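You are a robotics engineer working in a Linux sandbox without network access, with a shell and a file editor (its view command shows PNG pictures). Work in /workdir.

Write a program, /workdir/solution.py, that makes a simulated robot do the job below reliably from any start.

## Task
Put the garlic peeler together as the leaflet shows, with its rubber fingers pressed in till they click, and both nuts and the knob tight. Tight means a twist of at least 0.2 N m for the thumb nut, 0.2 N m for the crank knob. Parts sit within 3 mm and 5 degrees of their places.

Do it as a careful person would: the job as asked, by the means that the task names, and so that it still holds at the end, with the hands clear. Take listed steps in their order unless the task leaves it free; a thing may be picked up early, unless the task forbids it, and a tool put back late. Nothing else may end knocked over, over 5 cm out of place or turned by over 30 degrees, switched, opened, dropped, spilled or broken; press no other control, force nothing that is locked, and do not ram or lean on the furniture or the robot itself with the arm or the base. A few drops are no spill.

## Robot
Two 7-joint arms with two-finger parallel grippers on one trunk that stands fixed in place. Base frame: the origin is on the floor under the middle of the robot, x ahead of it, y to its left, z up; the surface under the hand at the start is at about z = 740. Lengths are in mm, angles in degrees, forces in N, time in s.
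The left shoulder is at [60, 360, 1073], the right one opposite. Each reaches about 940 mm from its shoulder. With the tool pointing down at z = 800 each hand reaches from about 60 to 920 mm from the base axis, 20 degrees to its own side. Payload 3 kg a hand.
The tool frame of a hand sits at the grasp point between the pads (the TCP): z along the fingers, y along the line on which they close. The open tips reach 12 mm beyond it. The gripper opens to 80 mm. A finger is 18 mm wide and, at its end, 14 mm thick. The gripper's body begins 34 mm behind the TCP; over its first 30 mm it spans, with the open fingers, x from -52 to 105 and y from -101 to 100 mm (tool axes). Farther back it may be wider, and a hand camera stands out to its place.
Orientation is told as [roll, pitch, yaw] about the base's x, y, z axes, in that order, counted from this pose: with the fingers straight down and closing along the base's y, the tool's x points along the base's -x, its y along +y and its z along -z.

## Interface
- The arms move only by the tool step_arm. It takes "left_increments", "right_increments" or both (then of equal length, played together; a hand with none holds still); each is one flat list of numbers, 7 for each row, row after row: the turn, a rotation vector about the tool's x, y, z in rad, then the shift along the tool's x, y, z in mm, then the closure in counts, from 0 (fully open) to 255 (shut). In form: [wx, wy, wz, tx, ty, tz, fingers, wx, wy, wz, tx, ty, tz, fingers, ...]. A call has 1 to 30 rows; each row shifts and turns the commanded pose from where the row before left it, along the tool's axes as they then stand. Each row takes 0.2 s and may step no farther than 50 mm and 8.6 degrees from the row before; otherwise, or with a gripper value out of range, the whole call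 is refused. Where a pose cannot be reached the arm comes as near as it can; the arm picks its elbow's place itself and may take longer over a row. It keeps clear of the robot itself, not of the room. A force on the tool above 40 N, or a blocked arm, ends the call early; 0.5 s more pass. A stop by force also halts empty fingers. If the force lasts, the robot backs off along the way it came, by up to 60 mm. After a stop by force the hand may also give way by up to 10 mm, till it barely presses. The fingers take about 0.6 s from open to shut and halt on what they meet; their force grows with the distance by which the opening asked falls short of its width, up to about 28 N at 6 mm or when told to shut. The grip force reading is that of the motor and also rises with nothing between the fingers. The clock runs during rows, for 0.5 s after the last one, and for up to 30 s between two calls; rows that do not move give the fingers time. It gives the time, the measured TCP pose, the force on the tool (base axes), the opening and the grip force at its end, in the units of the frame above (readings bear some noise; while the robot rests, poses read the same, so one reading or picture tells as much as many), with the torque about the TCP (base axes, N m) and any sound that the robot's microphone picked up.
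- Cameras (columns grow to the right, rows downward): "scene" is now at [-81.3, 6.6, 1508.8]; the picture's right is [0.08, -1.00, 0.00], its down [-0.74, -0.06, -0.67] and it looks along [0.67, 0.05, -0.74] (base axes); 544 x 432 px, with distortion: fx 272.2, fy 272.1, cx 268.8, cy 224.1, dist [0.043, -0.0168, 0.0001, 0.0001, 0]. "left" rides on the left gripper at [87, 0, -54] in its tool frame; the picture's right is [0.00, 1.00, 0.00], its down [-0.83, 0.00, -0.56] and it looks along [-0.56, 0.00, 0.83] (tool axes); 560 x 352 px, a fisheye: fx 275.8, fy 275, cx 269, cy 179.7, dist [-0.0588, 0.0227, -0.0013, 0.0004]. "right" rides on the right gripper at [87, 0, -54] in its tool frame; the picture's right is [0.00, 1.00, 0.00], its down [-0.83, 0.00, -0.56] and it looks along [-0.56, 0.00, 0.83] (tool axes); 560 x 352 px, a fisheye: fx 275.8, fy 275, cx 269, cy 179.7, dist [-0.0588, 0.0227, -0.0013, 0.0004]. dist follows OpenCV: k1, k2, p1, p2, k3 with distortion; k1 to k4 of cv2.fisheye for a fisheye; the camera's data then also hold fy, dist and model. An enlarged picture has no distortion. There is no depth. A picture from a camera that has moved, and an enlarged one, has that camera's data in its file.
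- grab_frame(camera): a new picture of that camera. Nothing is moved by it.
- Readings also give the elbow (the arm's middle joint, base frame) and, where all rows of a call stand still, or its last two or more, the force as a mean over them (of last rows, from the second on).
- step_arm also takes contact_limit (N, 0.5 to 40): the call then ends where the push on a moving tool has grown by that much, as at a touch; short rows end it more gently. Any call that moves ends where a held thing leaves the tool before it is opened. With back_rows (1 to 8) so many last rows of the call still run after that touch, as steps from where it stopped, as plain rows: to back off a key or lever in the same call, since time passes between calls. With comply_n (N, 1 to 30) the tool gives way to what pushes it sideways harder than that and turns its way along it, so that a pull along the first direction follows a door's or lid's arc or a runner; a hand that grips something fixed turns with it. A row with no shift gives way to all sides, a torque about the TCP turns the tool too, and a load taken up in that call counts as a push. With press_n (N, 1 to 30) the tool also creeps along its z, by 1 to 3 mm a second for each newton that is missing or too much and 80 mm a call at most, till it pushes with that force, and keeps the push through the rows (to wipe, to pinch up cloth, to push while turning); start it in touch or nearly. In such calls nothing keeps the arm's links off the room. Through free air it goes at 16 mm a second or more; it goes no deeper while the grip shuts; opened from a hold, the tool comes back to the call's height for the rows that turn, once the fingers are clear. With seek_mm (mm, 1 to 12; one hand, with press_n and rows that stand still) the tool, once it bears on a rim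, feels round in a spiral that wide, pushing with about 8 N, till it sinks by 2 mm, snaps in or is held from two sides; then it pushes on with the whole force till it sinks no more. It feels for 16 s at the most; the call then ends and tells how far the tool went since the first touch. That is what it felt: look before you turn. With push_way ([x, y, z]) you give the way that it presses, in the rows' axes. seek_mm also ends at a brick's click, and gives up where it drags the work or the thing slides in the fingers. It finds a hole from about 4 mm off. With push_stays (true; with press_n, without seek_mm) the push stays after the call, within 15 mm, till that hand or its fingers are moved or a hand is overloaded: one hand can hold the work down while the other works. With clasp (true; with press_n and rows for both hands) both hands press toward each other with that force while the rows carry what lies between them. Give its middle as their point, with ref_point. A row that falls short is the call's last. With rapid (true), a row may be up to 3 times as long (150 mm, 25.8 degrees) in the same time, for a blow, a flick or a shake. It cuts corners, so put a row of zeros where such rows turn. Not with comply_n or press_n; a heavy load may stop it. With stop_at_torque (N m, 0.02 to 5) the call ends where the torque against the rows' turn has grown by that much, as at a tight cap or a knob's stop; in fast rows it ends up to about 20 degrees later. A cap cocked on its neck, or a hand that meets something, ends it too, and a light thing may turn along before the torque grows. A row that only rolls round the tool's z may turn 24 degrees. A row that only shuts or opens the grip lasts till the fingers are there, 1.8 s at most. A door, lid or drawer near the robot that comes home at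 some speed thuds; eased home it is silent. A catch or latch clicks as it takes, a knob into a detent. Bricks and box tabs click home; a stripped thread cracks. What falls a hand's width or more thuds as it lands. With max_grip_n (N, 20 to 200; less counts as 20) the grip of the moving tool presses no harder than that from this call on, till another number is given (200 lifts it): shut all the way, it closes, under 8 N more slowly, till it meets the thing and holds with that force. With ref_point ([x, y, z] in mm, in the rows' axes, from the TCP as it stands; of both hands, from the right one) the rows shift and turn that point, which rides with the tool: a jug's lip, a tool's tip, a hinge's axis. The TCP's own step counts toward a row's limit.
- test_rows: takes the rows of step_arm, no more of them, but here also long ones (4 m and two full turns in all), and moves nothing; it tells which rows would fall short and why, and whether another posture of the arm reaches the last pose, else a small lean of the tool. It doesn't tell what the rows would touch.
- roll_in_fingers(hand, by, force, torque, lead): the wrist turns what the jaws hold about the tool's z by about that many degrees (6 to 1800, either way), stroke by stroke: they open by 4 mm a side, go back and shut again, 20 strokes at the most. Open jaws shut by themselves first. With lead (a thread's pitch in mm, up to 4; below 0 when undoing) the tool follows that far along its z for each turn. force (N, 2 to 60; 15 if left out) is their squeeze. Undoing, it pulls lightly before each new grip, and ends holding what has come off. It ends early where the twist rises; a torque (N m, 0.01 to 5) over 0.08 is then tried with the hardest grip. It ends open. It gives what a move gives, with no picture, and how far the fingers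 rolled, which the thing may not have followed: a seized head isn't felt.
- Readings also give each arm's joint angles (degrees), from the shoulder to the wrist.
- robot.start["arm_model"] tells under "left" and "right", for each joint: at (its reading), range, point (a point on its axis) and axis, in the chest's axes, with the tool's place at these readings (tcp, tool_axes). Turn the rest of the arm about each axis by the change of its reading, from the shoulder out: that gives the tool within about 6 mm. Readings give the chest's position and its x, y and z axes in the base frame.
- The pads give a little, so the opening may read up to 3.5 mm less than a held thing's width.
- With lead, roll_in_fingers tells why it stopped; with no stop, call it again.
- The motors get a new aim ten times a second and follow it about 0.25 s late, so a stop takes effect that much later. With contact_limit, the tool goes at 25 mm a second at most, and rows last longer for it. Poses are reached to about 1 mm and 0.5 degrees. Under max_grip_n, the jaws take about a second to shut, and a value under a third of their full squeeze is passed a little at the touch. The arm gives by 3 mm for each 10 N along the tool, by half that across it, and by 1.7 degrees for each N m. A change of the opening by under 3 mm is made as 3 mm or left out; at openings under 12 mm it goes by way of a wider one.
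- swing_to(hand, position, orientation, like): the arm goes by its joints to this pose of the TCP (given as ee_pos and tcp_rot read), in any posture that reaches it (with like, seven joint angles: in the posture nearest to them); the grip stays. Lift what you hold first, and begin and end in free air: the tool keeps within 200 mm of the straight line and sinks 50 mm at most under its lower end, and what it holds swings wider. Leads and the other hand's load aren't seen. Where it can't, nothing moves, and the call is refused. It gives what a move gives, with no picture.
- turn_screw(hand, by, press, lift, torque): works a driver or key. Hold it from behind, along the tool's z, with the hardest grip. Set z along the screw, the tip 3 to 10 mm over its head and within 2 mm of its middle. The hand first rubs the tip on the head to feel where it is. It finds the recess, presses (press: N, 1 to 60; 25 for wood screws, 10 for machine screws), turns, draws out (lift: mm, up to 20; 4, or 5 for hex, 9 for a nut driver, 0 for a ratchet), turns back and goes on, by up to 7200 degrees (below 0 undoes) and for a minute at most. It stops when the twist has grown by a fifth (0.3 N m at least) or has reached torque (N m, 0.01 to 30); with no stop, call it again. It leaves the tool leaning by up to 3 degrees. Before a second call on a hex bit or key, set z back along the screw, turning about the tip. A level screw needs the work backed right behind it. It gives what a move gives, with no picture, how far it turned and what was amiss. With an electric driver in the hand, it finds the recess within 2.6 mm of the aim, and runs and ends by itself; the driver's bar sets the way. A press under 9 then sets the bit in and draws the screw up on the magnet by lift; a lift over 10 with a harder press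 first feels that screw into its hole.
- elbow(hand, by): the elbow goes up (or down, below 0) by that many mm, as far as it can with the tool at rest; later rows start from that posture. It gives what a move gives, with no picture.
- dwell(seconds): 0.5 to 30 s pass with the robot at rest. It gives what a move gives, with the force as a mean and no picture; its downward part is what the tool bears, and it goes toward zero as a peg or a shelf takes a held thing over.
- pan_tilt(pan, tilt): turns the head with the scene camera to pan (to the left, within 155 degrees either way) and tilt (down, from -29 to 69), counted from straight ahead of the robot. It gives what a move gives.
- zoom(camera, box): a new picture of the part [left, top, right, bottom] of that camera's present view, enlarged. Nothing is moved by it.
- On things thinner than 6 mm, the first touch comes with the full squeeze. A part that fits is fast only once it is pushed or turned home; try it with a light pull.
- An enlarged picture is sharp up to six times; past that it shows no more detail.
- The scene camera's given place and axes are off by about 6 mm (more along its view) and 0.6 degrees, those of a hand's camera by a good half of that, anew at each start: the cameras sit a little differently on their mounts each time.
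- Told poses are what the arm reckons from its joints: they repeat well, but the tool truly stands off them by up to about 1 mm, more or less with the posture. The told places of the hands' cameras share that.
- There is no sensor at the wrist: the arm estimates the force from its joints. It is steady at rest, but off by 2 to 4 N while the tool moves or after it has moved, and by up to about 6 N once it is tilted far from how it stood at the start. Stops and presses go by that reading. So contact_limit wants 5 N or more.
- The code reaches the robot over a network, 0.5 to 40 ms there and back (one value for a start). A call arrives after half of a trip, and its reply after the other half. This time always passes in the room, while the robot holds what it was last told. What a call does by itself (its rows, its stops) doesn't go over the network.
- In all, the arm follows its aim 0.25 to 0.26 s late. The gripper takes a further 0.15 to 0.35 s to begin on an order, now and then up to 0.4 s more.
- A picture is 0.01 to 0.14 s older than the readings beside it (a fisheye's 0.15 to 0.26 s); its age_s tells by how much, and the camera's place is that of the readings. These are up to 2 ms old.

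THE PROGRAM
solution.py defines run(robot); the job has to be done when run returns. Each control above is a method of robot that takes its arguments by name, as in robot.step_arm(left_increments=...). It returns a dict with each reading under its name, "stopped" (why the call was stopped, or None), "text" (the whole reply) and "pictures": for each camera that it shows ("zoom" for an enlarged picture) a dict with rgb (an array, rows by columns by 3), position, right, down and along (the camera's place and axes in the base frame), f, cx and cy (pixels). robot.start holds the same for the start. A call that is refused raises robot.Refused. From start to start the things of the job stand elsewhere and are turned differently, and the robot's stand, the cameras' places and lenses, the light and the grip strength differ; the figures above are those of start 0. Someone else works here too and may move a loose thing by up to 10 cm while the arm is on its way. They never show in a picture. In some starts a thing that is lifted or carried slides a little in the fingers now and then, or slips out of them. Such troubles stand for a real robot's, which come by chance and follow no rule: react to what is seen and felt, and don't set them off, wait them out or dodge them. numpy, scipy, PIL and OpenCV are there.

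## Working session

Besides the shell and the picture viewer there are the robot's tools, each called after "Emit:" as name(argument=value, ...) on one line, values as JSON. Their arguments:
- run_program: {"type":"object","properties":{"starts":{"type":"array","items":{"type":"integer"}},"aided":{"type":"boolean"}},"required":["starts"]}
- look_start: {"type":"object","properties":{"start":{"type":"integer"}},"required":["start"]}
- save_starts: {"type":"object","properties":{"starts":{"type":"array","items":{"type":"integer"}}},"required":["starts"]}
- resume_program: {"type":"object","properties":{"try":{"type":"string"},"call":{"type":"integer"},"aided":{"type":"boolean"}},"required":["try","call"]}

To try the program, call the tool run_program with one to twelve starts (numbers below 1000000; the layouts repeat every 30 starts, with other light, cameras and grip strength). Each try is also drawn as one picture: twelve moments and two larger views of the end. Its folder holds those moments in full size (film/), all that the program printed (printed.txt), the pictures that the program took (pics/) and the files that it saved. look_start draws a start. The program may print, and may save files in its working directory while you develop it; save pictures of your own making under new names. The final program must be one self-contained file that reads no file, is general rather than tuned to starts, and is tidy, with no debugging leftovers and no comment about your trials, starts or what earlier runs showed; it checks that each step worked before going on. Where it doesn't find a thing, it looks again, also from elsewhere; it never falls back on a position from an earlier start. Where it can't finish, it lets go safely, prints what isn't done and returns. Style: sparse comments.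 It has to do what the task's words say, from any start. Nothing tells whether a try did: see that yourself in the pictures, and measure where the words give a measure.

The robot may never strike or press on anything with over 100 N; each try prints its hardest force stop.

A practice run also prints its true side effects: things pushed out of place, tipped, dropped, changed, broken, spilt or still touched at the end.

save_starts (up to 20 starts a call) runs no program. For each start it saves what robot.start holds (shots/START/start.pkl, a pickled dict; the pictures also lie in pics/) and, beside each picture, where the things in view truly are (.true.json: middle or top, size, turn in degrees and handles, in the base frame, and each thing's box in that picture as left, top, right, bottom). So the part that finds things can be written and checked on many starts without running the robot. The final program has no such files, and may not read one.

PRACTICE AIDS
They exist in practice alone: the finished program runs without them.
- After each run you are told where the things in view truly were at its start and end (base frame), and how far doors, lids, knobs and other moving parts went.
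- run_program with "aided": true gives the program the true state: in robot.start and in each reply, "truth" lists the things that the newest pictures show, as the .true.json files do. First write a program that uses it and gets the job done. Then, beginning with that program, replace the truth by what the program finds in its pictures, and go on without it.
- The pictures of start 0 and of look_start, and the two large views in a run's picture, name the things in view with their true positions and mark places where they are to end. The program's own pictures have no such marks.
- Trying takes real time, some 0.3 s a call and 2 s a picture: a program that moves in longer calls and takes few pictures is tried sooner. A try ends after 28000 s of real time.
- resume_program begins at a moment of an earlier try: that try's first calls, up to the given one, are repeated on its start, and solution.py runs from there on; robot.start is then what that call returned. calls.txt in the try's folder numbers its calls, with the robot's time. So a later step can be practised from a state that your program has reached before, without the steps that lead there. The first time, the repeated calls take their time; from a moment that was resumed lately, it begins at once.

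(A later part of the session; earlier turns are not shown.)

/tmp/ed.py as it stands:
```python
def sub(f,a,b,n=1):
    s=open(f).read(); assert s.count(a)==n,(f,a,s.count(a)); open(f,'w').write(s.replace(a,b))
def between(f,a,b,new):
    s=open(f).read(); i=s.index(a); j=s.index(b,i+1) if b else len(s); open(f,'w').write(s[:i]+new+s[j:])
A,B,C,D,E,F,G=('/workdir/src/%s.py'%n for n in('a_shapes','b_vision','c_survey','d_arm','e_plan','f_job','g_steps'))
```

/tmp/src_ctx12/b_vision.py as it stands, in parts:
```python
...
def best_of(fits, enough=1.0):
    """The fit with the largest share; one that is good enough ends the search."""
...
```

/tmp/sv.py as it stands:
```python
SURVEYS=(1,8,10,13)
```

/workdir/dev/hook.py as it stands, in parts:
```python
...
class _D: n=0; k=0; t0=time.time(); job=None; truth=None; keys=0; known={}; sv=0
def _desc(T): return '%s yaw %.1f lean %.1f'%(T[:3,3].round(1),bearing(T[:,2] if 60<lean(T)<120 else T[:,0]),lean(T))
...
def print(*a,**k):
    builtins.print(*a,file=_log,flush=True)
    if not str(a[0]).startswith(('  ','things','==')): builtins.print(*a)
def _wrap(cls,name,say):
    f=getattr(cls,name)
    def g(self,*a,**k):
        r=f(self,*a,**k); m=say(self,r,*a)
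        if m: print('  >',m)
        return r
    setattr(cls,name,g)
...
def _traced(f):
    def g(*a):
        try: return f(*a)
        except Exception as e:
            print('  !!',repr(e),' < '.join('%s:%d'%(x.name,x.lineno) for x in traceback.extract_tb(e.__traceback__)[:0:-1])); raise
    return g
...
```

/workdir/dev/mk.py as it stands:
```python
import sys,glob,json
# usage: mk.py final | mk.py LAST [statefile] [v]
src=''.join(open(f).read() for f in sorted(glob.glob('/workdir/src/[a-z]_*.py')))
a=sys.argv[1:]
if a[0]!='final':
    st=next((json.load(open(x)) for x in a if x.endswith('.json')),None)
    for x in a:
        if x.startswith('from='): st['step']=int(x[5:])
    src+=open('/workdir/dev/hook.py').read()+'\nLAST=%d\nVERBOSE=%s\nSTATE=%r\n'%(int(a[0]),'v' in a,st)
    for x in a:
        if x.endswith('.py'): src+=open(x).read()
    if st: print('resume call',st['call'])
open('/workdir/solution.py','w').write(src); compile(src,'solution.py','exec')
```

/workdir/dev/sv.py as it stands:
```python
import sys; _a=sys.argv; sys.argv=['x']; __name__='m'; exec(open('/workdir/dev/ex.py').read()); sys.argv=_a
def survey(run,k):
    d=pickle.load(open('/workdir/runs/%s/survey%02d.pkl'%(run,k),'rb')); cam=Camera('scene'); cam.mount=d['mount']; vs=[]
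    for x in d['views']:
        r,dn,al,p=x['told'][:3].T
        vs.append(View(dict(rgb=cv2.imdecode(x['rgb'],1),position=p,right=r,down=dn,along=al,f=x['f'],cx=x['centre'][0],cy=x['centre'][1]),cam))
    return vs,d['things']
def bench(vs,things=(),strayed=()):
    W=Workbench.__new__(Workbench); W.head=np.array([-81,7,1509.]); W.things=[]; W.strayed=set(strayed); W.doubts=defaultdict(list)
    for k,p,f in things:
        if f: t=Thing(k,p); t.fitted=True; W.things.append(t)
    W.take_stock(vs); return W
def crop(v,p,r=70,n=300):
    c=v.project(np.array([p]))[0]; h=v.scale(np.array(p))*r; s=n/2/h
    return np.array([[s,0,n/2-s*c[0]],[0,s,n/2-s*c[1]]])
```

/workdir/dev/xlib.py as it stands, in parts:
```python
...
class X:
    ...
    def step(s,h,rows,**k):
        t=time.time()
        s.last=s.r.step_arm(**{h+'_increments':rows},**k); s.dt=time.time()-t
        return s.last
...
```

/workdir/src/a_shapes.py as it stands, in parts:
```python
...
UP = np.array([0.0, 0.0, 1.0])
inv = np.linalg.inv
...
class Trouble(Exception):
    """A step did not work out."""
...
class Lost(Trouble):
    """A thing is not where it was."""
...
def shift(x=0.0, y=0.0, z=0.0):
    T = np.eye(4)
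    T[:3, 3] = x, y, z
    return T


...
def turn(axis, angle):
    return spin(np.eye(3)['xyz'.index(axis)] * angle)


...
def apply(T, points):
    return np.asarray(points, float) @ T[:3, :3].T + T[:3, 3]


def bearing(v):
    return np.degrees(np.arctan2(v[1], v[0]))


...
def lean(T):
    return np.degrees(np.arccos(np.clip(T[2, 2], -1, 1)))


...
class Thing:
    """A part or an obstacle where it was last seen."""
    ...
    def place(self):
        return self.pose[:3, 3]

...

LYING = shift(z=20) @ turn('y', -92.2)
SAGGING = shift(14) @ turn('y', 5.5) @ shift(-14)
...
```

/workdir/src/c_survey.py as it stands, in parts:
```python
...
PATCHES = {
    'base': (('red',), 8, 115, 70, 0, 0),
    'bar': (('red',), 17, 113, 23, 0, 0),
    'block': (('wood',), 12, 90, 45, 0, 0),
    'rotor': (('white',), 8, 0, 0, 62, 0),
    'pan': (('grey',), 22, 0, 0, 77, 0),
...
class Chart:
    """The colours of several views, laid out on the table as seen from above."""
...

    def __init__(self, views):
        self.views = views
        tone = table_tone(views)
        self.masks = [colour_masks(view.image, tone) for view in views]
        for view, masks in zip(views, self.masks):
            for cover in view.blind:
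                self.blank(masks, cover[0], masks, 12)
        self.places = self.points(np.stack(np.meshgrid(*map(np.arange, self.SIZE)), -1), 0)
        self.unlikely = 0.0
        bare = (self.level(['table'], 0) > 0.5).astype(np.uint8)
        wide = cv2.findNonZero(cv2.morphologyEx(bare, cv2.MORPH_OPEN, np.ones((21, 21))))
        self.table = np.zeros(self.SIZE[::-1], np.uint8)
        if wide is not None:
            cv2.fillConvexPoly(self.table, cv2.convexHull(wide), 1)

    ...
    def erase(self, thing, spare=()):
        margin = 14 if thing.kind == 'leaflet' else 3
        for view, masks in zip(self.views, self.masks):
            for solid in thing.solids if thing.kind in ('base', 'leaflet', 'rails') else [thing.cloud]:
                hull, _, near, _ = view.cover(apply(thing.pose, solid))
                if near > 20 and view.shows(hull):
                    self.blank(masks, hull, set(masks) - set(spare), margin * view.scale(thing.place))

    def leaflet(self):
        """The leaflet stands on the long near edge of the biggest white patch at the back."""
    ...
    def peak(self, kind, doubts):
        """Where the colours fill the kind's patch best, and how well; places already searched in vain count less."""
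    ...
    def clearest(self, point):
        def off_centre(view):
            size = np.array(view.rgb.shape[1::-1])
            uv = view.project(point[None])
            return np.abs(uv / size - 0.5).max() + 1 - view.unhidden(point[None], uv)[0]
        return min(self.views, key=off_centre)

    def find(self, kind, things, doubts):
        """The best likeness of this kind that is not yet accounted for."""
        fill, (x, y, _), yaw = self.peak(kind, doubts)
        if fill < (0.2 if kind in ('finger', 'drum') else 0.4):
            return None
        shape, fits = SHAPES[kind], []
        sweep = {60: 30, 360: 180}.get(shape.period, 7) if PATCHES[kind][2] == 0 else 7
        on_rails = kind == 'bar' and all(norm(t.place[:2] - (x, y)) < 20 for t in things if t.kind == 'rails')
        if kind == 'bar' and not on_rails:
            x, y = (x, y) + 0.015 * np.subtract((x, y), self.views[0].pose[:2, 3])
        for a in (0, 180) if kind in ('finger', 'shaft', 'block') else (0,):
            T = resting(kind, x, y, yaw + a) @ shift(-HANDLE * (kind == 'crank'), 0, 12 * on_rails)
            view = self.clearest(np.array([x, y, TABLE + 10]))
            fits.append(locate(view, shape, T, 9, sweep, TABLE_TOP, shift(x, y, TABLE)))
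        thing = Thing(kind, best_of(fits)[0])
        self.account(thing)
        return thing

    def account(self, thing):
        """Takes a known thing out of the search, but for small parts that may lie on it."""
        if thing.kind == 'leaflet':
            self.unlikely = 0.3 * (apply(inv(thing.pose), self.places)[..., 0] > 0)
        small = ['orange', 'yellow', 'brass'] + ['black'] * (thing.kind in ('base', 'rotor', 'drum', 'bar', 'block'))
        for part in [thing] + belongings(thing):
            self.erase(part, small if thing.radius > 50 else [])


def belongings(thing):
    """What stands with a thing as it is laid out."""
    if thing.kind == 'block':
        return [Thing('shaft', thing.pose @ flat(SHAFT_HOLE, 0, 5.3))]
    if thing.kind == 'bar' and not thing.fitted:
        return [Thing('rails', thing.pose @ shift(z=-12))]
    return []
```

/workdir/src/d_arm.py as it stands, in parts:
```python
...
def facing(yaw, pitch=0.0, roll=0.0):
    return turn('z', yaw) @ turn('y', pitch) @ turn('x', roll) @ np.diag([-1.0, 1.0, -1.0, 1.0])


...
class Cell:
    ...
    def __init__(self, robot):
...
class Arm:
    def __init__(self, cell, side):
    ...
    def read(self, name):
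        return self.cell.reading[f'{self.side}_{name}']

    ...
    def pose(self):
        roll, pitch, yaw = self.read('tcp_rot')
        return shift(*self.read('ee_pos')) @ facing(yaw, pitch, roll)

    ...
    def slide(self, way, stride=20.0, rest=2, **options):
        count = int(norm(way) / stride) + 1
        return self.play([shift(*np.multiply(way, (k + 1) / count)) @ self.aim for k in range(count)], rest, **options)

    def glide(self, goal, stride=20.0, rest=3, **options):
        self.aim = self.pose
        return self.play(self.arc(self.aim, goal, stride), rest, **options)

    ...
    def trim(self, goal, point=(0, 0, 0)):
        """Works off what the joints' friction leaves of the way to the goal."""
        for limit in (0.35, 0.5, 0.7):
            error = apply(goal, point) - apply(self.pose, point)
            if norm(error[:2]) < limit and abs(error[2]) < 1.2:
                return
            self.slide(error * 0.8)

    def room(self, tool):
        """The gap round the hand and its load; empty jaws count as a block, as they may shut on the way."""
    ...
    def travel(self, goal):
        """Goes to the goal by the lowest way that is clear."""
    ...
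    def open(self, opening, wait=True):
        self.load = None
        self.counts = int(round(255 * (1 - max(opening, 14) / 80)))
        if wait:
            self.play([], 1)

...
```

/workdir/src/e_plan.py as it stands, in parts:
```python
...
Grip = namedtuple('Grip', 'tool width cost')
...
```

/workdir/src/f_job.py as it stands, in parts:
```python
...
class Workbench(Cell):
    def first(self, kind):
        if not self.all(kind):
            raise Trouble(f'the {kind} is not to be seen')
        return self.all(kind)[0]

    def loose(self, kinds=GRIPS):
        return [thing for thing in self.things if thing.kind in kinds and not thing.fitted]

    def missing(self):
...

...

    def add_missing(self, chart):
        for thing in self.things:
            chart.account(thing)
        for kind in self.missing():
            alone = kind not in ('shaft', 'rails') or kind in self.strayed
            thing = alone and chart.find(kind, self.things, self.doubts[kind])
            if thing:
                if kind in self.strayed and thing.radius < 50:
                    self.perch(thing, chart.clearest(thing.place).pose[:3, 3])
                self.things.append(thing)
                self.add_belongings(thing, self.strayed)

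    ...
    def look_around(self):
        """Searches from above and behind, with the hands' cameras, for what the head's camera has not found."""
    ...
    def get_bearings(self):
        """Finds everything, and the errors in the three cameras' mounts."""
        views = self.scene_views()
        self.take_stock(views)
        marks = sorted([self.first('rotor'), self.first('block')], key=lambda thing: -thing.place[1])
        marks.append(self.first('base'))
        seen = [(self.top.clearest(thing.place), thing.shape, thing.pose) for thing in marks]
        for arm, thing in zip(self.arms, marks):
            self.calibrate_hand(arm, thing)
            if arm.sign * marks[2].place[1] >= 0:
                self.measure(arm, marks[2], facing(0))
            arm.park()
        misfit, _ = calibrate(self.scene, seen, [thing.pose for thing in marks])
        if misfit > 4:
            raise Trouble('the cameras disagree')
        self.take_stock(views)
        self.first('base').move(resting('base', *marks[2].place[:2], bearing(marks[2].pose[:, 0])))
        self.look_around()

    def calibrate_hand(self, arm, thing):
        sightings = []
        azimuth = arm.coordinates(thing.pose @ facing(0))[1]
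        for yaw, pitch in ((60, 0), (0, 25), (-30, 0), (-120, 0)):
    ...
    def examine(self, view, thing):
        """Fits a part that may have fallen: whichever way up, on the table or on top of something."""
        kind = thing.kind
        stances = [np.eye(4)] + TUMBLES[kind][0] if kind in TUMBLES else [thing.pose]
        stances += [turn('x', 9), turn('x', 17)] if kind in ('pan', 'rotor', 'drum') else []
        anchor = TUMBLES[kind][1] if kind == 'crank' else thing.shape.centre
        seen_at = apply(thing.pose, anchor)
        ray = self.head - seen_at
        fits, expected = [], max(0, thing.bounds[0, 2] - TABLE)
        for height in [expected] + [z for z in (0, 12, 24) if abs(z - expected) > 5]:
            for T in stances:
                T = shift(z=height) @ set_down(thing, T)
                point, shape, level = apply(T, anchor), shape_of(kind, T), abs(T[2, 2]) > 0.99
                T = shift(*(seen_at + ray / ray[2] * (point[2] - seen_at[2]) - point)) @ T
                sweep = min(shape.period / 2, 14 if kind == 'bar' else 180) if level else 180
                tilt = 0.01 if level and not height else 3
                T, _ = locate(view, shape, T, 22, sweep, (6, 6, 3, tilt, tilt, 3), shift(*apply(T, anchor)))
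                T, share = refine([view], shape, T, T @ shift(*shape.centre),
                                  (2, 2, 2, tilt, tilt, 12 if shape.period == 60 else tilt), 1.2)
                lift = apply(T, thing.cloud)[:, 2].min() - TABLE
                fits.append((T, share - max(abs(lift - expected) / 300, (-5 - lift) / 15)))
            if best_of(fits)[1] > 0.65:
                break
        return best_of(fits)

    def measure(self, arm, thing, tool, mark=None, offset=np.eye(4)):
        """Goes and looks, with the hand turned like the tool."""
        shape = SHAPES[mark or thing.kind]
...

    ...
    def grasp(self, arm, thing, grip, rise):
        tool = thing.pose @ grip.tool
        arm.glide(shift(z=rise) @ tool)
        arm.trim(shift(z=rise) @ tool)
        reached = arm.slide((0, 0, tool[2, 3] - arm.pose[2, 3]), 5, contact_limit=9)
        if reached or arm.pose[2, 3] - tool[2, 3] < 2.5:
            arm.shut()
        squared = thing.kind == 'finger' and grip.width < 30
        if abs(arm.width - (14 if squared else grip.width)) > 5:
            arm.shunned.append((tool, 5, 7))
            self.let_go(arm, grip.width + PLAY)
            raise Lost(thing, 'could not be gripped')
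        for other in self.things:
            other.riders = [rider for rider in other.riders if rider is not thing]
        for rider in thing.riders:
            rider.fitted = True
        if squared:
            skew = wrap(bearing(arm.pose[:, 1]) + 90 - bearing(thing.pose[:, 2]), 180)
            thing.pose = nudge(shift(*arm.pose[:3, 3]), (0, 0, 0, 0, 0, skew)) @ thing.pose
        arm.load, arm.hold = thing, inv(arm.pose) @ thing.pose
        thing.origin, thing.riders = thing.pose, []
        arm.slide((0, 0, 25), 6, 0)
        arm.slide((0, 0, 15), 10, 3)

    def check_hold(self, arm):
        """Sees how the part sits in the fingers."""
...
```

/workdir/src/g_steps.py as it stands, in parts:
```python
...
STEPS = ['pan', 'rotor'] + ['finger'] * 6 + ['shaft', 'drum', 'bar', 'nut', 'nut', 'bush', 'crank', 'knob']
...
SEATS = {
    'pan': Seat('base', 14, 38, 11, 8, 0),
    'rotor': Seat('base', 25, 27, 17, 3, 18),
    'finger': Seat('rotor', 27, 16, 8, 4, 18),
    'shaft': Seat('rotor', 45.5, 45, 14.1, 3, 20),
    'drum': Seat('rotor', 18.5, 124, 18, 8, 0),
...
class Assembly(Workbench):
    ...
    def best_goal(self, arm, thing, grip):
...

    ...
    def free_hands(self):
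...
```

View /workdir/v/a.png

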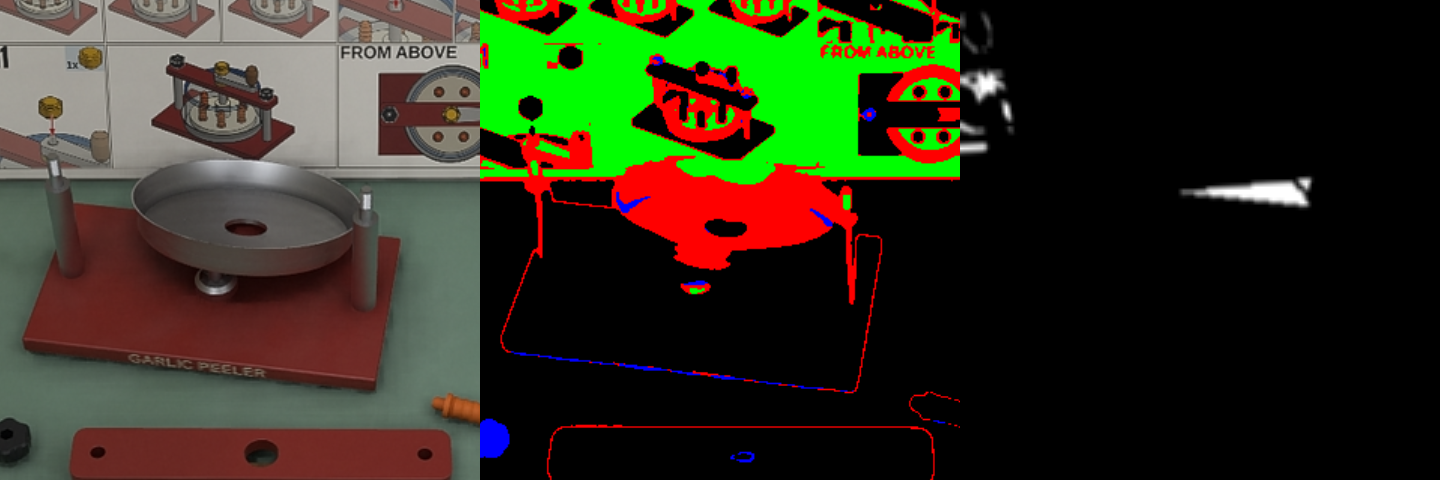

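```bash
cd /workdir; cat > /tmp/e3.py <<'EOF'
exec(open('/tmp/ed.py').read())
sub(A,"""LYING = shift(z=20)""","""BULKY = ('pan', 'rotor', 'drum', 'bar')
LYING = shift(z=20)""")
sub(C,"""    def __init__(self, views):
        self.views = views
""","""    def __init__(self, views):
        self.views = views
        self.fallen = set()
""")
sub(C,"if fill < (0.2 if kind in ('finger', 'drum') else 0.4):","if fill < (0.2 if kind == 'finger' or kind in self.fallen else 0.4):")
sub(C,"""        thing = Thing(kind, best_of(fits)[0])
""","""        thing = Thing(kind, T if kind in self.fallen and best_of(fits)[1] < 0.6 else best_of(fits)[0])
        self.fallen.discard(kind)
""")
between(C,"    def account(self, thing):","def belongings",'''    def account(self, thing):
        """Takes a known thing out of the search, but for parts that may lie on it."""
        spare = ['orange', 'yellow', 'brass'] + ['black'] * (thing.kind in ('base', 'rotor', 'drum', 'bar', 'block'))
        if thing.kind == 'leaflet':
            self.unlikely = 0.3 * (apply(inv(thing.pose), self.places)[..., 0] > 0)
        else:
            spare += [PATCHES[kind][0][0] for kind in self.fallen if (kind, thing.kind) != ('bar', 'base')]
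        for part in [thing] + belongings(thing):
            self.erase(part, spare if thing.radius > 50 else [])


''')
sub(F,"""    def add_missing(self, chart):
""","""    def add_missing(self, chart):
        chart.fallen = self.strayed.intersection(BULKY, self.missing())
""")
sub(F,"""        stances += [turn('x', 9), turn('x', 17)] if kind in ('pan', 'rotor', 'drum') else []
""","""        stances += [turn('y', a) for a in (9, 17, 25) if kind in BULKY]
""")
sub(F,"""[z for z in (0, 12, 24) if abs(z - expected) > 5]""","""[z for z in range(0, 50 if kind in BULKY else 25, 12) if abs(z - expected) > 5]""")
sub(F,"""        arm.glide(shift(z=rise) @ tool)
        arm.trim(shift(z=rise) @ tool)
        reached = arm.slide((0, 0, tool[2, 3] - arm.pose[2, 3]), 5, contact_limit=9)
""","""        up = thing.pose[:3, 2] / thing.pose[2, 2] if thing.kind in BULKY else UP
        arm.glide(shift(*rise * up) @ tool)
        arm.trim(shift(*rise * up) @ tool)
        reached = arm.slide((tool[2, 3] - arm.pose[2, 3]) * up, 5, contact_limit=9)
""")
sub(G,"""        self.look_around()

    def tidy_up""","""        self.look_around()
        for thing in self.loose(self.strayed.intersection(BULKY, [kind])) if not fallen else ():
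            self.measure(self.arms[int(thing.place[1] < 0)], thing, facing(0))

    def tidy_up""")
EOF
python /tmp/e3.py; cat > /tmp/d2.py <<'EOF'
exec(open('/workdir/dev/sv.py').read())
for run,k,kind in (('038_start101',4,'drum'),('040_start101',5,'pan'),('040_start75',2,'drum'),('038_start98',3,'bar'),('038_start75',5,'bar')):
    vs,things=survey(run,k)
    C=Chart(vs); C.fallen={kind}; [C.account(t) for t in [C.leaflet()]]
    W=bench(vs,things,[kind])
    d=W.first(kind); print(run,W.missing(), d.place.round(),C.peak(kind,())[0])
    v=W.top.clearest(d.place); t=time.time()
    T,s=W.examine(v,d); print('   ',apply(T,d.shape.centre).round(),lean(T).round(),s,time.time()-t)
EOF
timeout 280 python /tmp/d2.py; cat /tmp/sl.py | head -20
```

```text
038_start101 [] [ 474. -106.  740.] 0.40483003854751587
    [ 454. -103.  824.] 10.0 0.7006343304889583 2.0714921951293945
040_start101 [] [670.  78. 740.] 0.24139852821826935
    [633.  88. 808.] 16.0 0.621072424026522 9.768532991409302
040_start75 [] [834. 480. 740.] 0.3437627851963043
    [811. 466. 824.] 10.0 0.576539153517926 9.154310464859009
038_start98 [] [569.  97. 752.] 0.8663275241851807
    [571.  97. 760.] 3.0 0.942883814915993 0.9687175750732422
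038_start75 [] [ 529. -114.  740.] 0.8594128489494324
    [ 514. -112.  768.] 9.0 0.8179162559300515 0.943044900894165
import re,glob
for f in sorted(glob.glob('/workdir/runs/0[23][0-9]_*/log.txt')):
    L=open(f).read().split('\n')
    for i,l in enumerate(L):
        m=re.search(r"Lost\('the (\w+) slipped out of the fingers'\) (.*)",l)
        if not m: continue
        kind=m.group(1); where=[w.split(':')[0] for w in m.group(2).split(' < ')]
        where=[w for w in where if w not in('check_load','play','_trav','g','fit')]
        g=next((x for x in L[i::-1] if '> grasp' in x),'')
        p=next((re.search(r' p(\[.*?\])',x).group(1) for x in L[i::-1] if x.startswith('  #') and ' p[' in x),'')
        tr=[re.search(r"centre': (\[.*?\]).*tilt': (\d+)",x).groups() for x in L[max(0,i-4):i+12] if 'TRUTH' in x and kind in x]
        print(f.split('/')[-2],kind,'<'.join(where[:3]),'from',re.search(r'\[.*?\]',g).group(0) if g else '','stop',p,'->',tr[-1] if tr else '')
```

```bash
cd /workdir; cat > dev/x_big.py <<'EOF'

_ins=Assembly.insert; _cnt=defaultdict(int)
def _insert(self,arm):
    th=arm.load; k=th.kind
    if k in BULKY and _cnt[k]<1:
        _cnt[k]+=1; self.check_hold(arm)
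        goal=self.best_goal(arm,th,Grip(inv(arm.hold),arm.girth,0))
        rng=np.random.default_rng(int(abs(goal[1,3])*100)+_cnt[k])
        a=bearing(th.origin[:3,3]-goal[:3,3])+rng.normal(0,30); r=rng.uniform(15,90)
        for z in range(0,120,10):
            T=shift(*r*turn('z',a)[:2,0],SEATS[k].clear+z)@goal@inv(arm.hold)
            if arm.room(T)>10: break
        arm.travel(T)
        print('FALL',k,th.place.round(),'goal',goal[:3,3].round(),'real %.0f'%(time.time()-_D.t0))
        arm.open(min(80,arm.girth+25)); raise Lost(th,'slipped (forced)')
    return _ins(self,arm)
Assembly.insert=_insert
_wrap(Assembly,'look_at_seat',lambda s,r,k:'AT SEAT %s'%_desc(r.pose))
def _p2(self,step,*a):
    self.doubts.clear()
    for attempt in range(6):
        try:
            if attempt: self.free_hands(); _traced(self.survey)(*a)
            return step(*a)
        except (Trouble,self.robot.Refused) as e:
            if 'forced' not in str(e): print('Trouble:',e)
            if isinstance(e,Lost): self.strayed.add(e.thing.kind)
    raise Trouble('giving up')
Assembly.persist=_p2
STEPS[:]=['pan','rotor','finger','shaft','drum','bar','nut','bush','crank','knob']
EOF
python dev/mk.py 6 dev/x_big.py
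```

```text
(no output)
```

Emit:
run_program(starts=[90,93,95,96,99,100,102,103], aided=true)

```text
start 90: the program ran to its end; ended at 569 s after 201 calls; force stops 0; side effects: none; picture: runs/041_start90/film.png
truly, at the start (base frame, mm): peeler base middle [712.0, 97.0, 798.0], turned -83.0 degrees; skin pan middle [811.0, 340.0, 751.0], turned -99.0 degrees; peeler rotor middle [472.0, 275.0, 757.0], turned -104.0 degrees; drive shaft middle [490.0, -247.0, 790.0], turned -90.0 degrees; peeling drum middle [667.0, -199.0, 776.0], turned -91.0 degrees; bearing bar middle [579.0, 18.0, 757.0], turned -83.0 degrees; brass bush middle [433.0, 160.0, 749.0], turned 70.0 degrees; peeler crank middle [467.0, 447.0, 764.0], turned -112.0 degrees; rubber finger middle [439.0, -323.0, 747.0], turned 146.0 degrees; rubber finger middle [436.0, -175.0, 747.0], turned -114.0 degrees; rubber finger middle [417.0, -119.0, 747.0], turned -59.0 degrees; rubber finger middle [430.0, 75.0, 747.0], turned 100.0 degrees; rubber finger middle [468.0, -51.0, 747.0], turned -46.0 degrees; rubber finger middle [559.0, -151.0, 747.0], turned -143.0 degrees; thumb nut middle [413.0, -39.0, 748.0], turned 113.0 degrees; thumb nut middle [709.0, -78.0, 748.0], turned 127.0 degrees
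truly, at the end (base frame, mm): peeler base middle [712.0, 97.0, 798.0], turned -83.0 degrees; skin pan middle [711.0, 97.0, 766.0], turned -132.0 degrees; peeler rotor middle [677.0, 123.0, 797.0], turned -83.0 degrees; drive shaft middle [490.0, -247.0, 790.0], turned -90.0 degrees; peeling drum middle [667.0, -199.0, 776.0], turned -91.0 degrees; bearing bar middle [579.0, 18.0, 757.0], turned -83.0 degrees; brass bush middle [433.0, 160.0, 749.0], turned 70.0 degrees; peeler crank middle [467.0, 447.0, 764.0], turned -112.0 degrees; rubber finger middle [439.0, -323.0, 747.0], turned 146.0 degrees; rubber finger middle [436.0, -175.0, 747.0], turned -114.0 degrees; rubber finger middle [417.0, -119.0, 747.0], turned -59.0 degrees; rubber finger middle [430.0, 75.0, 747.0], turned 100.0 degrees; rubber finger middle [468.0, -51.0, 747.0], turned -46.0 degrees; rubber finger middle [559.0, -151.0, 747.0], turned -143.0 degrees; thumb nut middle [413.0, -39.0, 748.0], turned 113.0 degrees; thumb nut middle [709.0, -78.0, 748.0], turned 127.0 degrees
FALL pan [756. 127. 851.] goal [711.  98. 754.] real 128
FALL rotor [677. 123. 841.] goal [711.  98. 765.] real 315
Trouble: the base is not where it was
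Trouble: the base is not where it was
Trouble: the base is not where it was
Trouble: the base is not where it was
Trouble: the base is not where it was
step 1 Traceback (most recent call last):
  File "solution.py", line 2082, in run
    job.persist(_traced(job.fit),STEPS[i])
    ~~~~~~~~~~~^^^^^^^^^^^^^^^^^^^^^^^^^^^
  File "solution.py", line 2124, in _p2
    raise Trouble('giving up')
<run_path>.Trouble: giving up

start 93: the program ran to its end; ended at 407 s after 185 calls; force stops 0; side effects: none; picture: runs/041_start93/film.png
truly, at the start (base frame, mm): peeler base middle [604.0, 160.0, 798.0], turned -108.0 degrees; skin pan middle [570.0, 385.0, 751.0], turned -90.0 degrees; peeler rotor middle [404.0, 390.0, 757.0], turned -81.0 degrees; drive shaft middle [390.0, -147.0, 790.0], turned -90.0 degrees; peeling drum middle [613.0, -144.0, 776.0], turned -143.0 degrees; bearing bar middle [445.0, 160.0, 757.0], turned -84.0 degrees; brass bush middle [301.0, 320.0, 749.0], turned 124.0 degrees; peeler crank middle [654.0, 526.0, 764.0], turned 7.0 degrees; rubber finger middle [476.0, -69.0, 747.0], turned -59.0 degrees; rubber finger middle [323.0, -86.0, 747.0], turned -61.0 degrees; rubber finger middle [673.0, 0.0, 747.0], turned -92.0 degrees; rubber finger middle [366.0, 200.0, 747.0], turned -44.0 degrees; rubber finger middle [477.0, -138.0, 747.0], turned -30.0 degrees; rubber finger middle [306.0, 39.0, 747.0], turned 105.0 degrees; thumb nut middle [302.0, 219.0, 748.0], turned 142.0 degrees; thumb nut middle [371.0, 259.0, 748.0], turned 110.0 degrees
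truly, at the end (base frame, mm): peeler base middle [604.0, 160.0, 798.0], turned -108.0 degrees; skin pan middle [604.0, 160.0, 766.0], turned 134.0 degrees; peeler rotor middle [597.0, 174.0, 799.0], turned -108.0 degrees; drive shaft middle [390.0, -147.0, 790.0], turned -90.0 degrees; peeling drum middle [613.0, -144.0, 776.0], turned -143.0 degrees; bearing bar middle [445.0, 160.0, 757.0], turned -84.0 degrees; brass bush middle [301.0, 320.0, 749.0], turned 124.0 degrees; peeler crank middle [654.0, 526.0, 764.0], turned 7.0 degrees; rubber finger middle [476.0, -69.0, 747.0], turned -59.0 degrees; rubber finger middle [323.0, -86.0, 747.0], turned -61.0 degrees; rubber finger middle [673.0, 0.0, 747.0], turned -92.0 degrees; rubber finger middle [366.0, 200.0, 747.0], turned -44.0 degrees; rubber finger middle [477.0, -138.0, 747.0], turned -30.0 degrees; rubber finger middle [306.0, 39.0, 747.0], turned 105.0 degrees; thumb nut middle [302.0, 219.0, 748.0], turned 142.0 degrees; thumb nut middle [371.0, 259.0, 748.0], turned 110.0 degrees
FALL pan [558. 191. 793.] goal [602. 160. 754.] real 134
FALL rotor [597. 174. 792.] goal [603. 161. 765.] real 289
Trouble: the base is not where it was
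Trouble: the base is not where it was
Trouble: the base is not where it was
Trouble: the base is not where it was
Trouble: the base is not where it was
step 1 Traceback (most recent call last):
  File "solution.py", line 2082, in run
    job.persist(_traced(job.fit),STEPS[i])
    ~~~~~~~~~~~^^^^^^^^^^^^^^^^^^^^^^^^^^^
  File "solution.py", line 2124, in _p2
    raise Trouble('giving up')
<run_path>.Trouble: giving up

start 95: the program ran to its end; ended at 783 s after 291 calls; force stops 0; side effects: none; picture: runs/041_start95/film.png
truly, at the start (base frame, mm): peeler base middle [701.0, 109.0, 798.0], turned -96.0 degrees; skin pan middle [683.0, 394.0, 751.0], turned 131.0 degrees; peeler rotor middle [489.0, 340.0, 757.0], turned -97.0 degrees; drive shaft middle [490.0, -197.0, 790.0], turned -90.0 degrees; peeling drum middle [770.0, -119.0, 776.0], turned -6.0 degrees; bearing bar middle [548.0, 114.0, 757.0], turned -91.0 degrees; brass bush middle [490.0, 102.0, 749.0], turned -79.0 degrees; peeler crank middle [467.0, 493.0, 764.0], turned 63.0 degrees; rubber finger middle [556.0, -231.0, 747.0], turned 17.0 degrees; rubber finger middle [608.0, -41.0, 747.0], turned 104.0 degrees; rubber finger middle [414.0, -120.0, 747.0], turned 24.0 degrees; rubber finger middle [387.0, 79.0, 747.0], turned 99.0 degrees; rubber finger middle [473.0, -284.0, 747.0], turned 93.0 degrees; rubber finger middle [454.0, 59.0, 747.0], turned 173.0 degrees; thumb nut middle [652.0, -223.0, 748.0], turned 0.0 degrees; thumb nut middle [427.0, -3.0, 748.0], turned -161.0 degrees
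truly, at the end (base frame, mm): peeler base middle [701.0, 109.0, 798.0], turned -96.0 degrees; skin pan middle [700.0, 110.0, 766.0], turned 109.0 degrees; peeler rotor middle [670.0, 149.0, 796.0], turned -96.0 degrees; drive shaft middle [490.0, -197.0, 790.0], turned -90.0 degrees; peeling drum middle [770.0, -119.0, 776.0], turned -6.0 degrees; bearing bar middle [548.0, 114.0, 757.0], turned -91.0 degrees; brass bush middle [490.0, 102.0, 749.0], turned -79.0 degrees; peeler crank middle [467.0, 493.0, 764.0], turned 63.0 degrees; rubber finger middle [556.0, -231.0, 747.0], turned 17.0 degrees; rubber finger middle [608.0, -41.0, 747.0], turned 104.0 degrees; rubber finger middle [414.0, -120.0, 747.0], turned 24.0 degrees; rubber finger middle [387.0, 79.0, 747.0], turned 99.0 degrees; rubber finger middle [473.0, -284.0, 747.0], turned 93.0 degrees; rubber finger middle [454.0, 59.0, 747.0], turned 173.0 degrees; thumb nut middle [652.0, -223.0, 748.0], turned 0.0 degrees; thumb nut middle [427.0, -3.0, 748.0], turned -161.0 degrees
FALL pan [715. 139. 872.] goal [700. 110. 754.] real 131
Trouble: the pan is not where it was
Trouble: the pan is not where it was
Trouble: the pan slipped out of the fingers
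FALL rotor [670. 148. 873.] goal [700. 110. 765.] real 638
Trouble: the base is not where it was
Trouble: the base is not where it was
Trouble: the base is not where it was
Trouble: the base is not where it was
Trouble: the base is not where it was
step 1 Traceback (most recent call last):
  File "solution.py", line 2082, in run
    job.persist(_traced(job.fit),STEPS[i])
    ~~~~~~~~~~~^^^^^^^^^^^^^^^^^^^^^^^^^^^
  File "solution.py", line 2124, in _p2
    raise Trouble('giving up')
<run_path>.Trouble: giving up

start 96: the program ran to its end; ended at 600 s after 224 calls; force stops 0; side effects: none; picture: runs/041_start96/film.png
truly, at the start (base frame, mm): peeler base middle [693.0, 66.0, 798.0], turned -104.0 degrees; skin pan middle [723.0, 332.0, 751.0], turned -97.0 degrees; peeler rotor middle [505.0, 267.0, 757.0], turned 169.0 degrees; drive shaft middle [490.0, -247.0, 790.0], turned -90.0 degrees; peeling drum middle [712.0, -164.0, 776.0], turned -72.0 degrees; bearing bar middle [563.0, 50.0, 757.0], turned -90.0 degrees; brass bush middle [478.0, -52.0, 749.0], turned -159.0 degrees; peeler crank middle [608.0, 501.0, 764.0], turned -139.0 degrees; rubber finger middle [541.0, -272.0, 747.0], turned -132.0 degrees; rubber finger middle [412.0, -188.0, 747.0], turned 139.0 degrees; rubber finger middle [596.0, -321.0, 747.0], turned 89.0 degrees; rubber finger middle [648.0, -292.0, 747.0], turned 96.0 degrees; rubber finger middle [423.0, -39.0, 747.0], turned -105.0 degrees; rubber finger middle [558.0, -174.0, 747.0], turned 74.0 degrees; thumb nut middle [497.0, 2.0, 748.0], turned 60.0 degrees; thumb nut middle [500.0, 105.0, 748.0], turned -175.0 degrees
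truly, at the end (base frame, mm): peeler base middle [693.0, 66.0, 798.0], turned -104.0 degrees; skin pan middle [692.0, 66.0, 766.0], turned -174.0 degrees; peeler rotor middle [669.0, 103.0, 797.0], turned 143.0 degrees; drive shaft middle [490.0, -247.0, 790.0], turned -90.0 degrees; peeling drum middle [712.0, -164.0, 776.0], turned -72.0 degrees; bearing bar middle [563.0, 50.0, 757.0], turned -90.0 degrees; brass bush middle [478.0, -52.0, 749.0], turned -159.0 degrees; peeler crank middle [608.0, 501.0, 764.0], turned -139.0 degrees; rubber finger middle [541.0, -272.0, 747.0], turned -132.0 degrees; rubber finger middle [412.0, -188.0, 747.0], turned 139.0 degrees; rubber finger middle [596.0, -321.0, 747.0], turned 89.0 degrees; rubber finger middle [648.0, -292.0, 747.0], turned 96.0 degrees; rubber finger middle [423.0, -39.0, 747.0], turned -105.0 degrees; rubber finger middle [558.0, -174.0, 747.0], turned 74.0 degrees; thumb nut middle [497.0, 2.0, 748.0], turned 60.0 degrees; thumb nut middle [500.0, 105.0, 748.0], turned -175.0 degrees
FALL pan [698.  93. 872.] goal [694.  66. 754.] real 133
FALL rotor [673. 112. 873.] goal [694.  66. 765.] real 274
Trouble: the base is not where it was
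Trouble: the base is not where it was
Trouble: the base is not where it was
Trouble: the base is not where it was
Trouble: the base is not where it was
step 1 Traceback (most recent call last):
  File "solution.py", line 2082, in run
    job.persist(_traced(job.fit),STEPS[i])
    ~~~~~~~~~~~^^^^^^^^^^^^^^^^^^^^^^^^^^^
  File "solution.py", line 2124, in _p2
    raise Trouble('giving up')
<run_path>.Trouble: giving up

start 99: the program ran to its end; ended at 575 s after 203 calls; force stops 0; side effects: none; picture: runs/041_start99/film.png
truly, at the start (base frame, mm): peeler base middle [593.0, 144.0, 798.0], turned -99.0 degrees; skin pan middle [598.0, 462.0, 751.0], turned 88.0 degrees; peeler rotor middle [369.0, 378.0, 757.0], turned -130.0 degrees; drive shaft middle [390.0, -147.0, 790.0], turned -90.0 degrees; peeling drum middle [598.0, -93.0, 776.0], turned -95.0 degrees; bearing bar middle [455.0, 138.0, 757.0], turned -92.0 degrees; brass bush middle [595.0, 337.0, 749.0], turned -101.0 degrees; peeler crank middle [396.0, 513.0, 764.0], turned -151.0 degrees; rubber finger middle [339.0, -208.0, 747.0], turned -80.0 degrees; rubber finger middle [300.0, -58.0, 747.0], turned -142.0 degrees; rubber finger middle [375.0, 55.0, 747.0], turned 102.0 degrees; rubber finger middle [477.0, -46.0, 747.0], turned 110.0 degrees; rubber finger middle [433.0, -195.0, 747.0], turned -126.0 degrees; rubber finger middle [313.0, -149.0, 747.0], turned 71.0 degrees; thumb nut middle [506.0, 340.0, 748.0], turned 98.0 degrees; thumb nut middle [319.0, 66.0, 748.0], turned -122.0 degrees
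truly, at the end (base frame, mm): peeler base middle [593.0, 144.0, 798.0], turned -99.0 degrees; skin pan middle [593.0, 144.0, 766.0], turned -22.0 degrees; peeler rotor middle [561.0, 170.0, 797.0], turned -159.0 degrees; drive shaft middle [390.0, -147.0, 790.0], turned -90.0 degrees; peeling drum middle [598.0, -93.0, 776.0], turned -95.0 degrees; bearing bar middle [455.0, 138.0, 757.0], turned -92.0 degrees; brass bush middle [595.0, 337.0, 749.0], turned -101.0 degrees; peeler crank middle [396.0, 513.0, 764.0], turned -151.0 degrees; rubber finger middle [339.0, -208.0, 747.0], turned -80.0 degrees; rubber finger middle [300.0, -58.0, 747.0], turned -142.0 degrees; rubber finger middle [375.0, 55.0, 747.0], turned 102.0 degrees; rubber finger middle [477.0, -46.0, 747.0], turned 110.0 degrees; rubber finger middle [433.0, -195.0, 747.0], turned -126.0 degrees; rubber finger middle [313.0, -149.0, 747.0], turned 71.0 degrees; thumb nut middle [506.0, 340.0, 748.0], turned 98.0 degrees; thumb nut middle [319.0, 66.0, 748.0], turned -122.0 degrees
FALL pan [607. 162. 873.] goal [594. 144. 754.] real 148
FALL rotor [563. 168. 802.] goal [594. 144. 765.] real 365
Trouble: the base is not where it was
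Trouble: the base is not where it was
Trouble: the base is not where it was
Trouble: the base is not where it was
Trouble: the base is not where it was
step 1 Traceback (most recent call last):
  File "solution.py", line 2082, in run
    job.persist(_traced(job.fit),STEPS[i])
    ~~~~~~~~~~~^^^^^^^^^^^^^^^^^^^^^^^^^^^
  File "solution.py", line 2124, in _p2
    raise Trouble('giving up')
<run_path>.Trouble: giving up

start 100: the program ran to its end; ended at 469 s after 183 calls; force stops 0; side effects: none; picture: runs/041_start100/film.png
truly, at the start (base frame, mm): peeler base middle [633.0, 147.0, 798.0], turned -95.0 degrees; skin pan middle [665.0, 378.0, 751.0], turned 11.0 degrees; peeler rotor middle [425.0, 400.0, 757.0], turned 109.0 degrees; drive shaft middle [440.0, -147.0, 790.0], turned -90.0 degrees; peeling drum middle [694.0, -194.0, 776.0], turned 50.0 degrees; bearing bar middle [508.0, 144.0, 757.0], turned -94.0 degrees; brass bush middle [432.0, 194.0, 749.0], turned -127.0 degrees; peeler crank middle [505.0, 551.0, 764.0], turned -124.0 degrees; rubber finger middle [393.0, -185.0, 747.0], turned -83.0 degrees; rubber finger middle [497.0, -88.0, 747.0], turned 38.0 degrees; rubber finger middle [380.0, 26.0, 747.0], turned 107.0 degrees; rubber finger middle [503.0, -234.0, 747.0], turned 155.0 degrees; rubber finger middle [419.0, -242.0, 747.0], turned 17.0 degrees; rubber finger middle [342.0, -10.0, 747.0], turned 173.0 degrees; thumb nut middle [444.0, 258.0, 748.0], turned -152.0 degrees; thumb nut middle [540.0, 416.0, 748.0], turned -133.0 degrees
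truly, at the end (base frame, mm): peeler base middle [633.0, 147.0, 798.0], turned -95.0 degrees; skin pan middle [633.0, 146.0, 766.0], turned -79.0 degrees; peeler rotor middle [642.0, 198.0, 819.0], turned 79.0 degrees; drive shaft middle [440.0, -147.0, 790.0], turned -90.0 degrees; peeling drum middle [694.0, -194.0, 776.0], turned 50.0 degrees; bearing bar middle [508.0, 144.0, 757.0], turned -94.0 degrees; brass bush middle [432.0, 194.0, 749.0], turned -127.0 degrees; peeler crank middle [505.0, 551.0, 764.0], turned -124.0 degrees; rubber finger middle [393.0, -185.0, 747.0], turned -83.0 degrees; rubber finger middle [497.0, -88.0, 747.0], turned 38.0 degrees; rubber finger middle [380.0, 26.0, 747.0], turned 107.0 degrees; rubber finger middle [503.0, -234.0, 747.0], turned 155.0 degrees; rubber finger middle [419.0, -242.0, 747.0], turned 17.0 degrees; rubber finger middle [342.0, -10.0, 747.0], turned 173.0 degrees; thumb nut middle [444.0, 258.0, 748.0], turned -152.0 degrees; thumb nut middle [540.0, 416.0, 748.0], turned -133.0 degrees
FALL pan [668. 198. 872.] goal [634. 148. 754.] real 129
FALL rotor [643. 212. 871.] goal [634. 148. 765.] real 271
Trouble: the rotor is not where it was
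Trouble: the rotor is not where it was
Trouble: the rotor is not where it was
Trouble: the rotor is not where it was
Trouble: the rotor is not where it was
step 1 Traceback (most recent call last):
  File "solution.py", line 2082, in run
    job.persist(_traced(job.fit),STEPS[i])
    ~~~~~~~~~~~^^^^^^^^^^^^^^^^^^^^^^^^^^^
  File "solution.py", line 2124, in _p2
    raise Trouble('giving up')
<run_path>.Trouble: giving up

start 102: the program ran to its end; ended at 466 s after 207 calls; force stops 0; side effects: none; picture: runs/041_start102/film.png
truly, at the start (base frame, mm): peeler base middle [607.0, 40.0, 798.0], turned -76.0 degrees; skin pan middle [723.0, 309.0, 751.0], turned 76.0 degrees; peeler rotor middle [355.0, 173.0, 757.0], turned -179.0 degrees; drive shaft middle [390.0, -297.0, 790.0], turned -90.0 degrees; peeling drum middle [601.0, -353.0, 776.0], turned -21.0 degrees; bearing bar middle [471.0, 8.0, 757.0], turned -92.0 degrees; brass bush middle [533.0, -177.0, 749.0], turned -35.0 degrees; peeler crank middle [409.0, 389.0, 764.0], turned -80.0 degrees; rubber finger middle [322.0, 65.0, 747.0], turned 13.0 degrees; rubber finger middle [486.0, -334.0, 747.0], turned -180.0 degrees; rubber finger middle [303.0, -95.0, 747.0], turned 166.0 degrees; rubber finger middle [454.0, -382.0, 747.0], turned 65.0 degrees; rubber finger middle [441.0, -308.0, 747.0], turned 78.0 degrees; rubber finger middle [352.0, -356.0, 747.0], turned 35.0 degrees; thumb nut middle [462.0, 246.0, 748.0], turned -37.0 degrees; thumb nut middle [589.0, -144.0, 748.0], turned 124.0 degrees
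truly, at the end (base frame, mm): peeler base middle [607.0, 40.0, 798.0], turned -76.0 degrees; skin pan middle [608.0, 39.0, 766.0], turned 25.0 degrees; peeler rotor middle [599.0, 66.0, 798.0], turned 164.0 degrees; drive shaft middle [390.0, -297.0, 790.0], turned -90.0 degrees; peeling drum middle [601.0, -353.0, 776.0], turned -21.0 degrees; bearing bar middle [471.0, 8.0, 757.0], turned -92.0 degrees; brass bush middle [533.0, -177.0, 749.0], turned -35.0 degrees; peeler crank middle [409.0, 389.0, 764.0], turned -80.0 degrees; rubber finger middle [322.0, 65.0, 747.0], turned 13.0 degrees; rubber finger middle [486.0, -334.0, 747.0], turned -180.0 degrees; rubber finger middle [303.0, -95.0, 747.0], turned 166.0 degrees; rubber finger middle [454.0, -382.0, 747.0], turned 65.0 degrees; rubber finger middle [441.0, -308.0, 747.0], turned 78.0 degrees; rubber finger middle [352.0, -356.0, 747.0], turned 35.0 degrees; thumb nut middle [462.0, 246.0, 748.0], turned -37.0 degrees; thumb nut middle [589.0, -144.0, 748.0], turned 124.0 degrees
FALL pan [636.  99. 871.] goal [607.  39. 754.] real 136
FALL rotor [597.  76. 872.] goal [606.  41. 765.] real 299
Trouble: the base is not where it was
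Trouble: the base is not where it was
Trouble: the base is not where it was
Trouble: the base is not where it was
Trouble: the base is not where it was
step 1 Traceback (most recent call last):
  File "solution.py", line 2082, in run
    job.persist(_traced(job.fit),STEPS[i])
    ~~~~~~~~~~~^^^^^^^^^^^^^^^^^^^^^^^^^^^
  File "solution.py", line 2124, in _p2
    raise Trouble('giving up')
<run_path>.Trouble: giving up

start 103: the program ran to its end; ended at 439 s after 196 calls; force stops 0; side effects: none; picture: runs/041_start103/film.png
truly, at the start (base frame, mm): peeler base middle [577.0, 38.0, 798.0], turned -93.0 degrees; skin pan middle [548.0, 337.0, 751.0], turned -84.0 degrees; peeler rotor middle [342.0, 298.0, 757.0], turned -82.0 degrees; drive shaft middle [382.0, -241.0, 790.0], turned -86.0 degrees; peeling drum middle [552.0, -179.0, 776.0], turned 91.0 degrees; bearing bar middle [389.0, 57.0, 757.0], turned -92.0 degrees; brass bush middle [320.0, 89.0, 749.0], turned 11.0 degrees; peeler crank middle [412.0, 469.0, 764.0], turned 19.0 degrees; rubber finger middle [276.0, 24.0, 747.0], turned 120.0 degrees; rubber finger middle [275.0, -94.0, 747.0], turned 153.0 degrees; rubber finger middle [266.0, -279.0, 747.0], turned 167.0 degrees; rubber finger middle [241.0, -29.0, 747.0], turned 107.0 degrees; rubber finger middle [371.0, -321.0, 747.0], turned -46.0 degrees; rubber finger middle [282.0, -59.0, 747.0], turned 167.0 degrees; thumb nut middle [591.0, 220.0, 748.0], turned 100.0 degrees; thumb nut middle [294.0, 158.0, 748.0], turned -175.0 degrees
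truly, at the end (base frame, mm): peeler base middle [577.0, 38.0, 798.0], turned -93.0 degrees; skin pan middle [577.0, 38.0, 766.0], turned -86.0 degrees; peeler rotor middle [559.0, 55.0, 798.0], turned -153.0 degrees; drive shaft middle [382.0, -241.0, 790.0], turned -86.0 degrees; peeling drum middle [552.0, -179.0, 776.0], turned 91.0 degrees; bearing bar middle [389.0, 57.0, 757.0], turned -92.0 degrees; brass bush middle [320.0, 89.0, 749.0], turned 11.0 degrees; peeler crank middle [412.0, 469.0, 764.0], turned 19.0 degrees; rubber finger middle [276.0, 24.0, 747.0], turned 120.0 degrees; rubber finger middle [275.0, -94.0, 747.0], turned 153.0 degrees; rubber finger middle [266.0, -279.0, 747.0], turned 167.0 degrees; rubber finger middle [241.0, -29.0, 747.0], turned 107.0 degrees; rubber finger middle [371.0, -321.0, 747.0], turned -46.0 degrees; rubber finger middle [282.0, -59.0, 747.0], turned 167.0 degrees; thumb nut middle [591.0, 220.0, 748.0], turned 100.0 degrees; thumb nut middle [294.0, 158.0, 748.0], turned -175.0 degrees
FALL pan [521. 100. 872.] goal [576.  38. 754.] real 136
FALL rotor [560.  54. 792.] goal [576.  38. 765.] real 295
Trouble: the base is not where it was
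Trouble: the base is not where it was
Trouble: the base is not where it was
Trouble: the base is not where it was
Trouble: the base is not where it was
step 1 Traceback (most recent call last):
  File "solution.py", line 2082, in run
    job.persist(_traced(job.fit),STEPS[i])
    ~~~~~~~~~~~^^^^^^^^^^^^^^^^^^^^^^^^^^^
  File "solution.py", line 2124, in _p2
    raise Trouble('giving up')
<run_path>.Trouble: giving up
```

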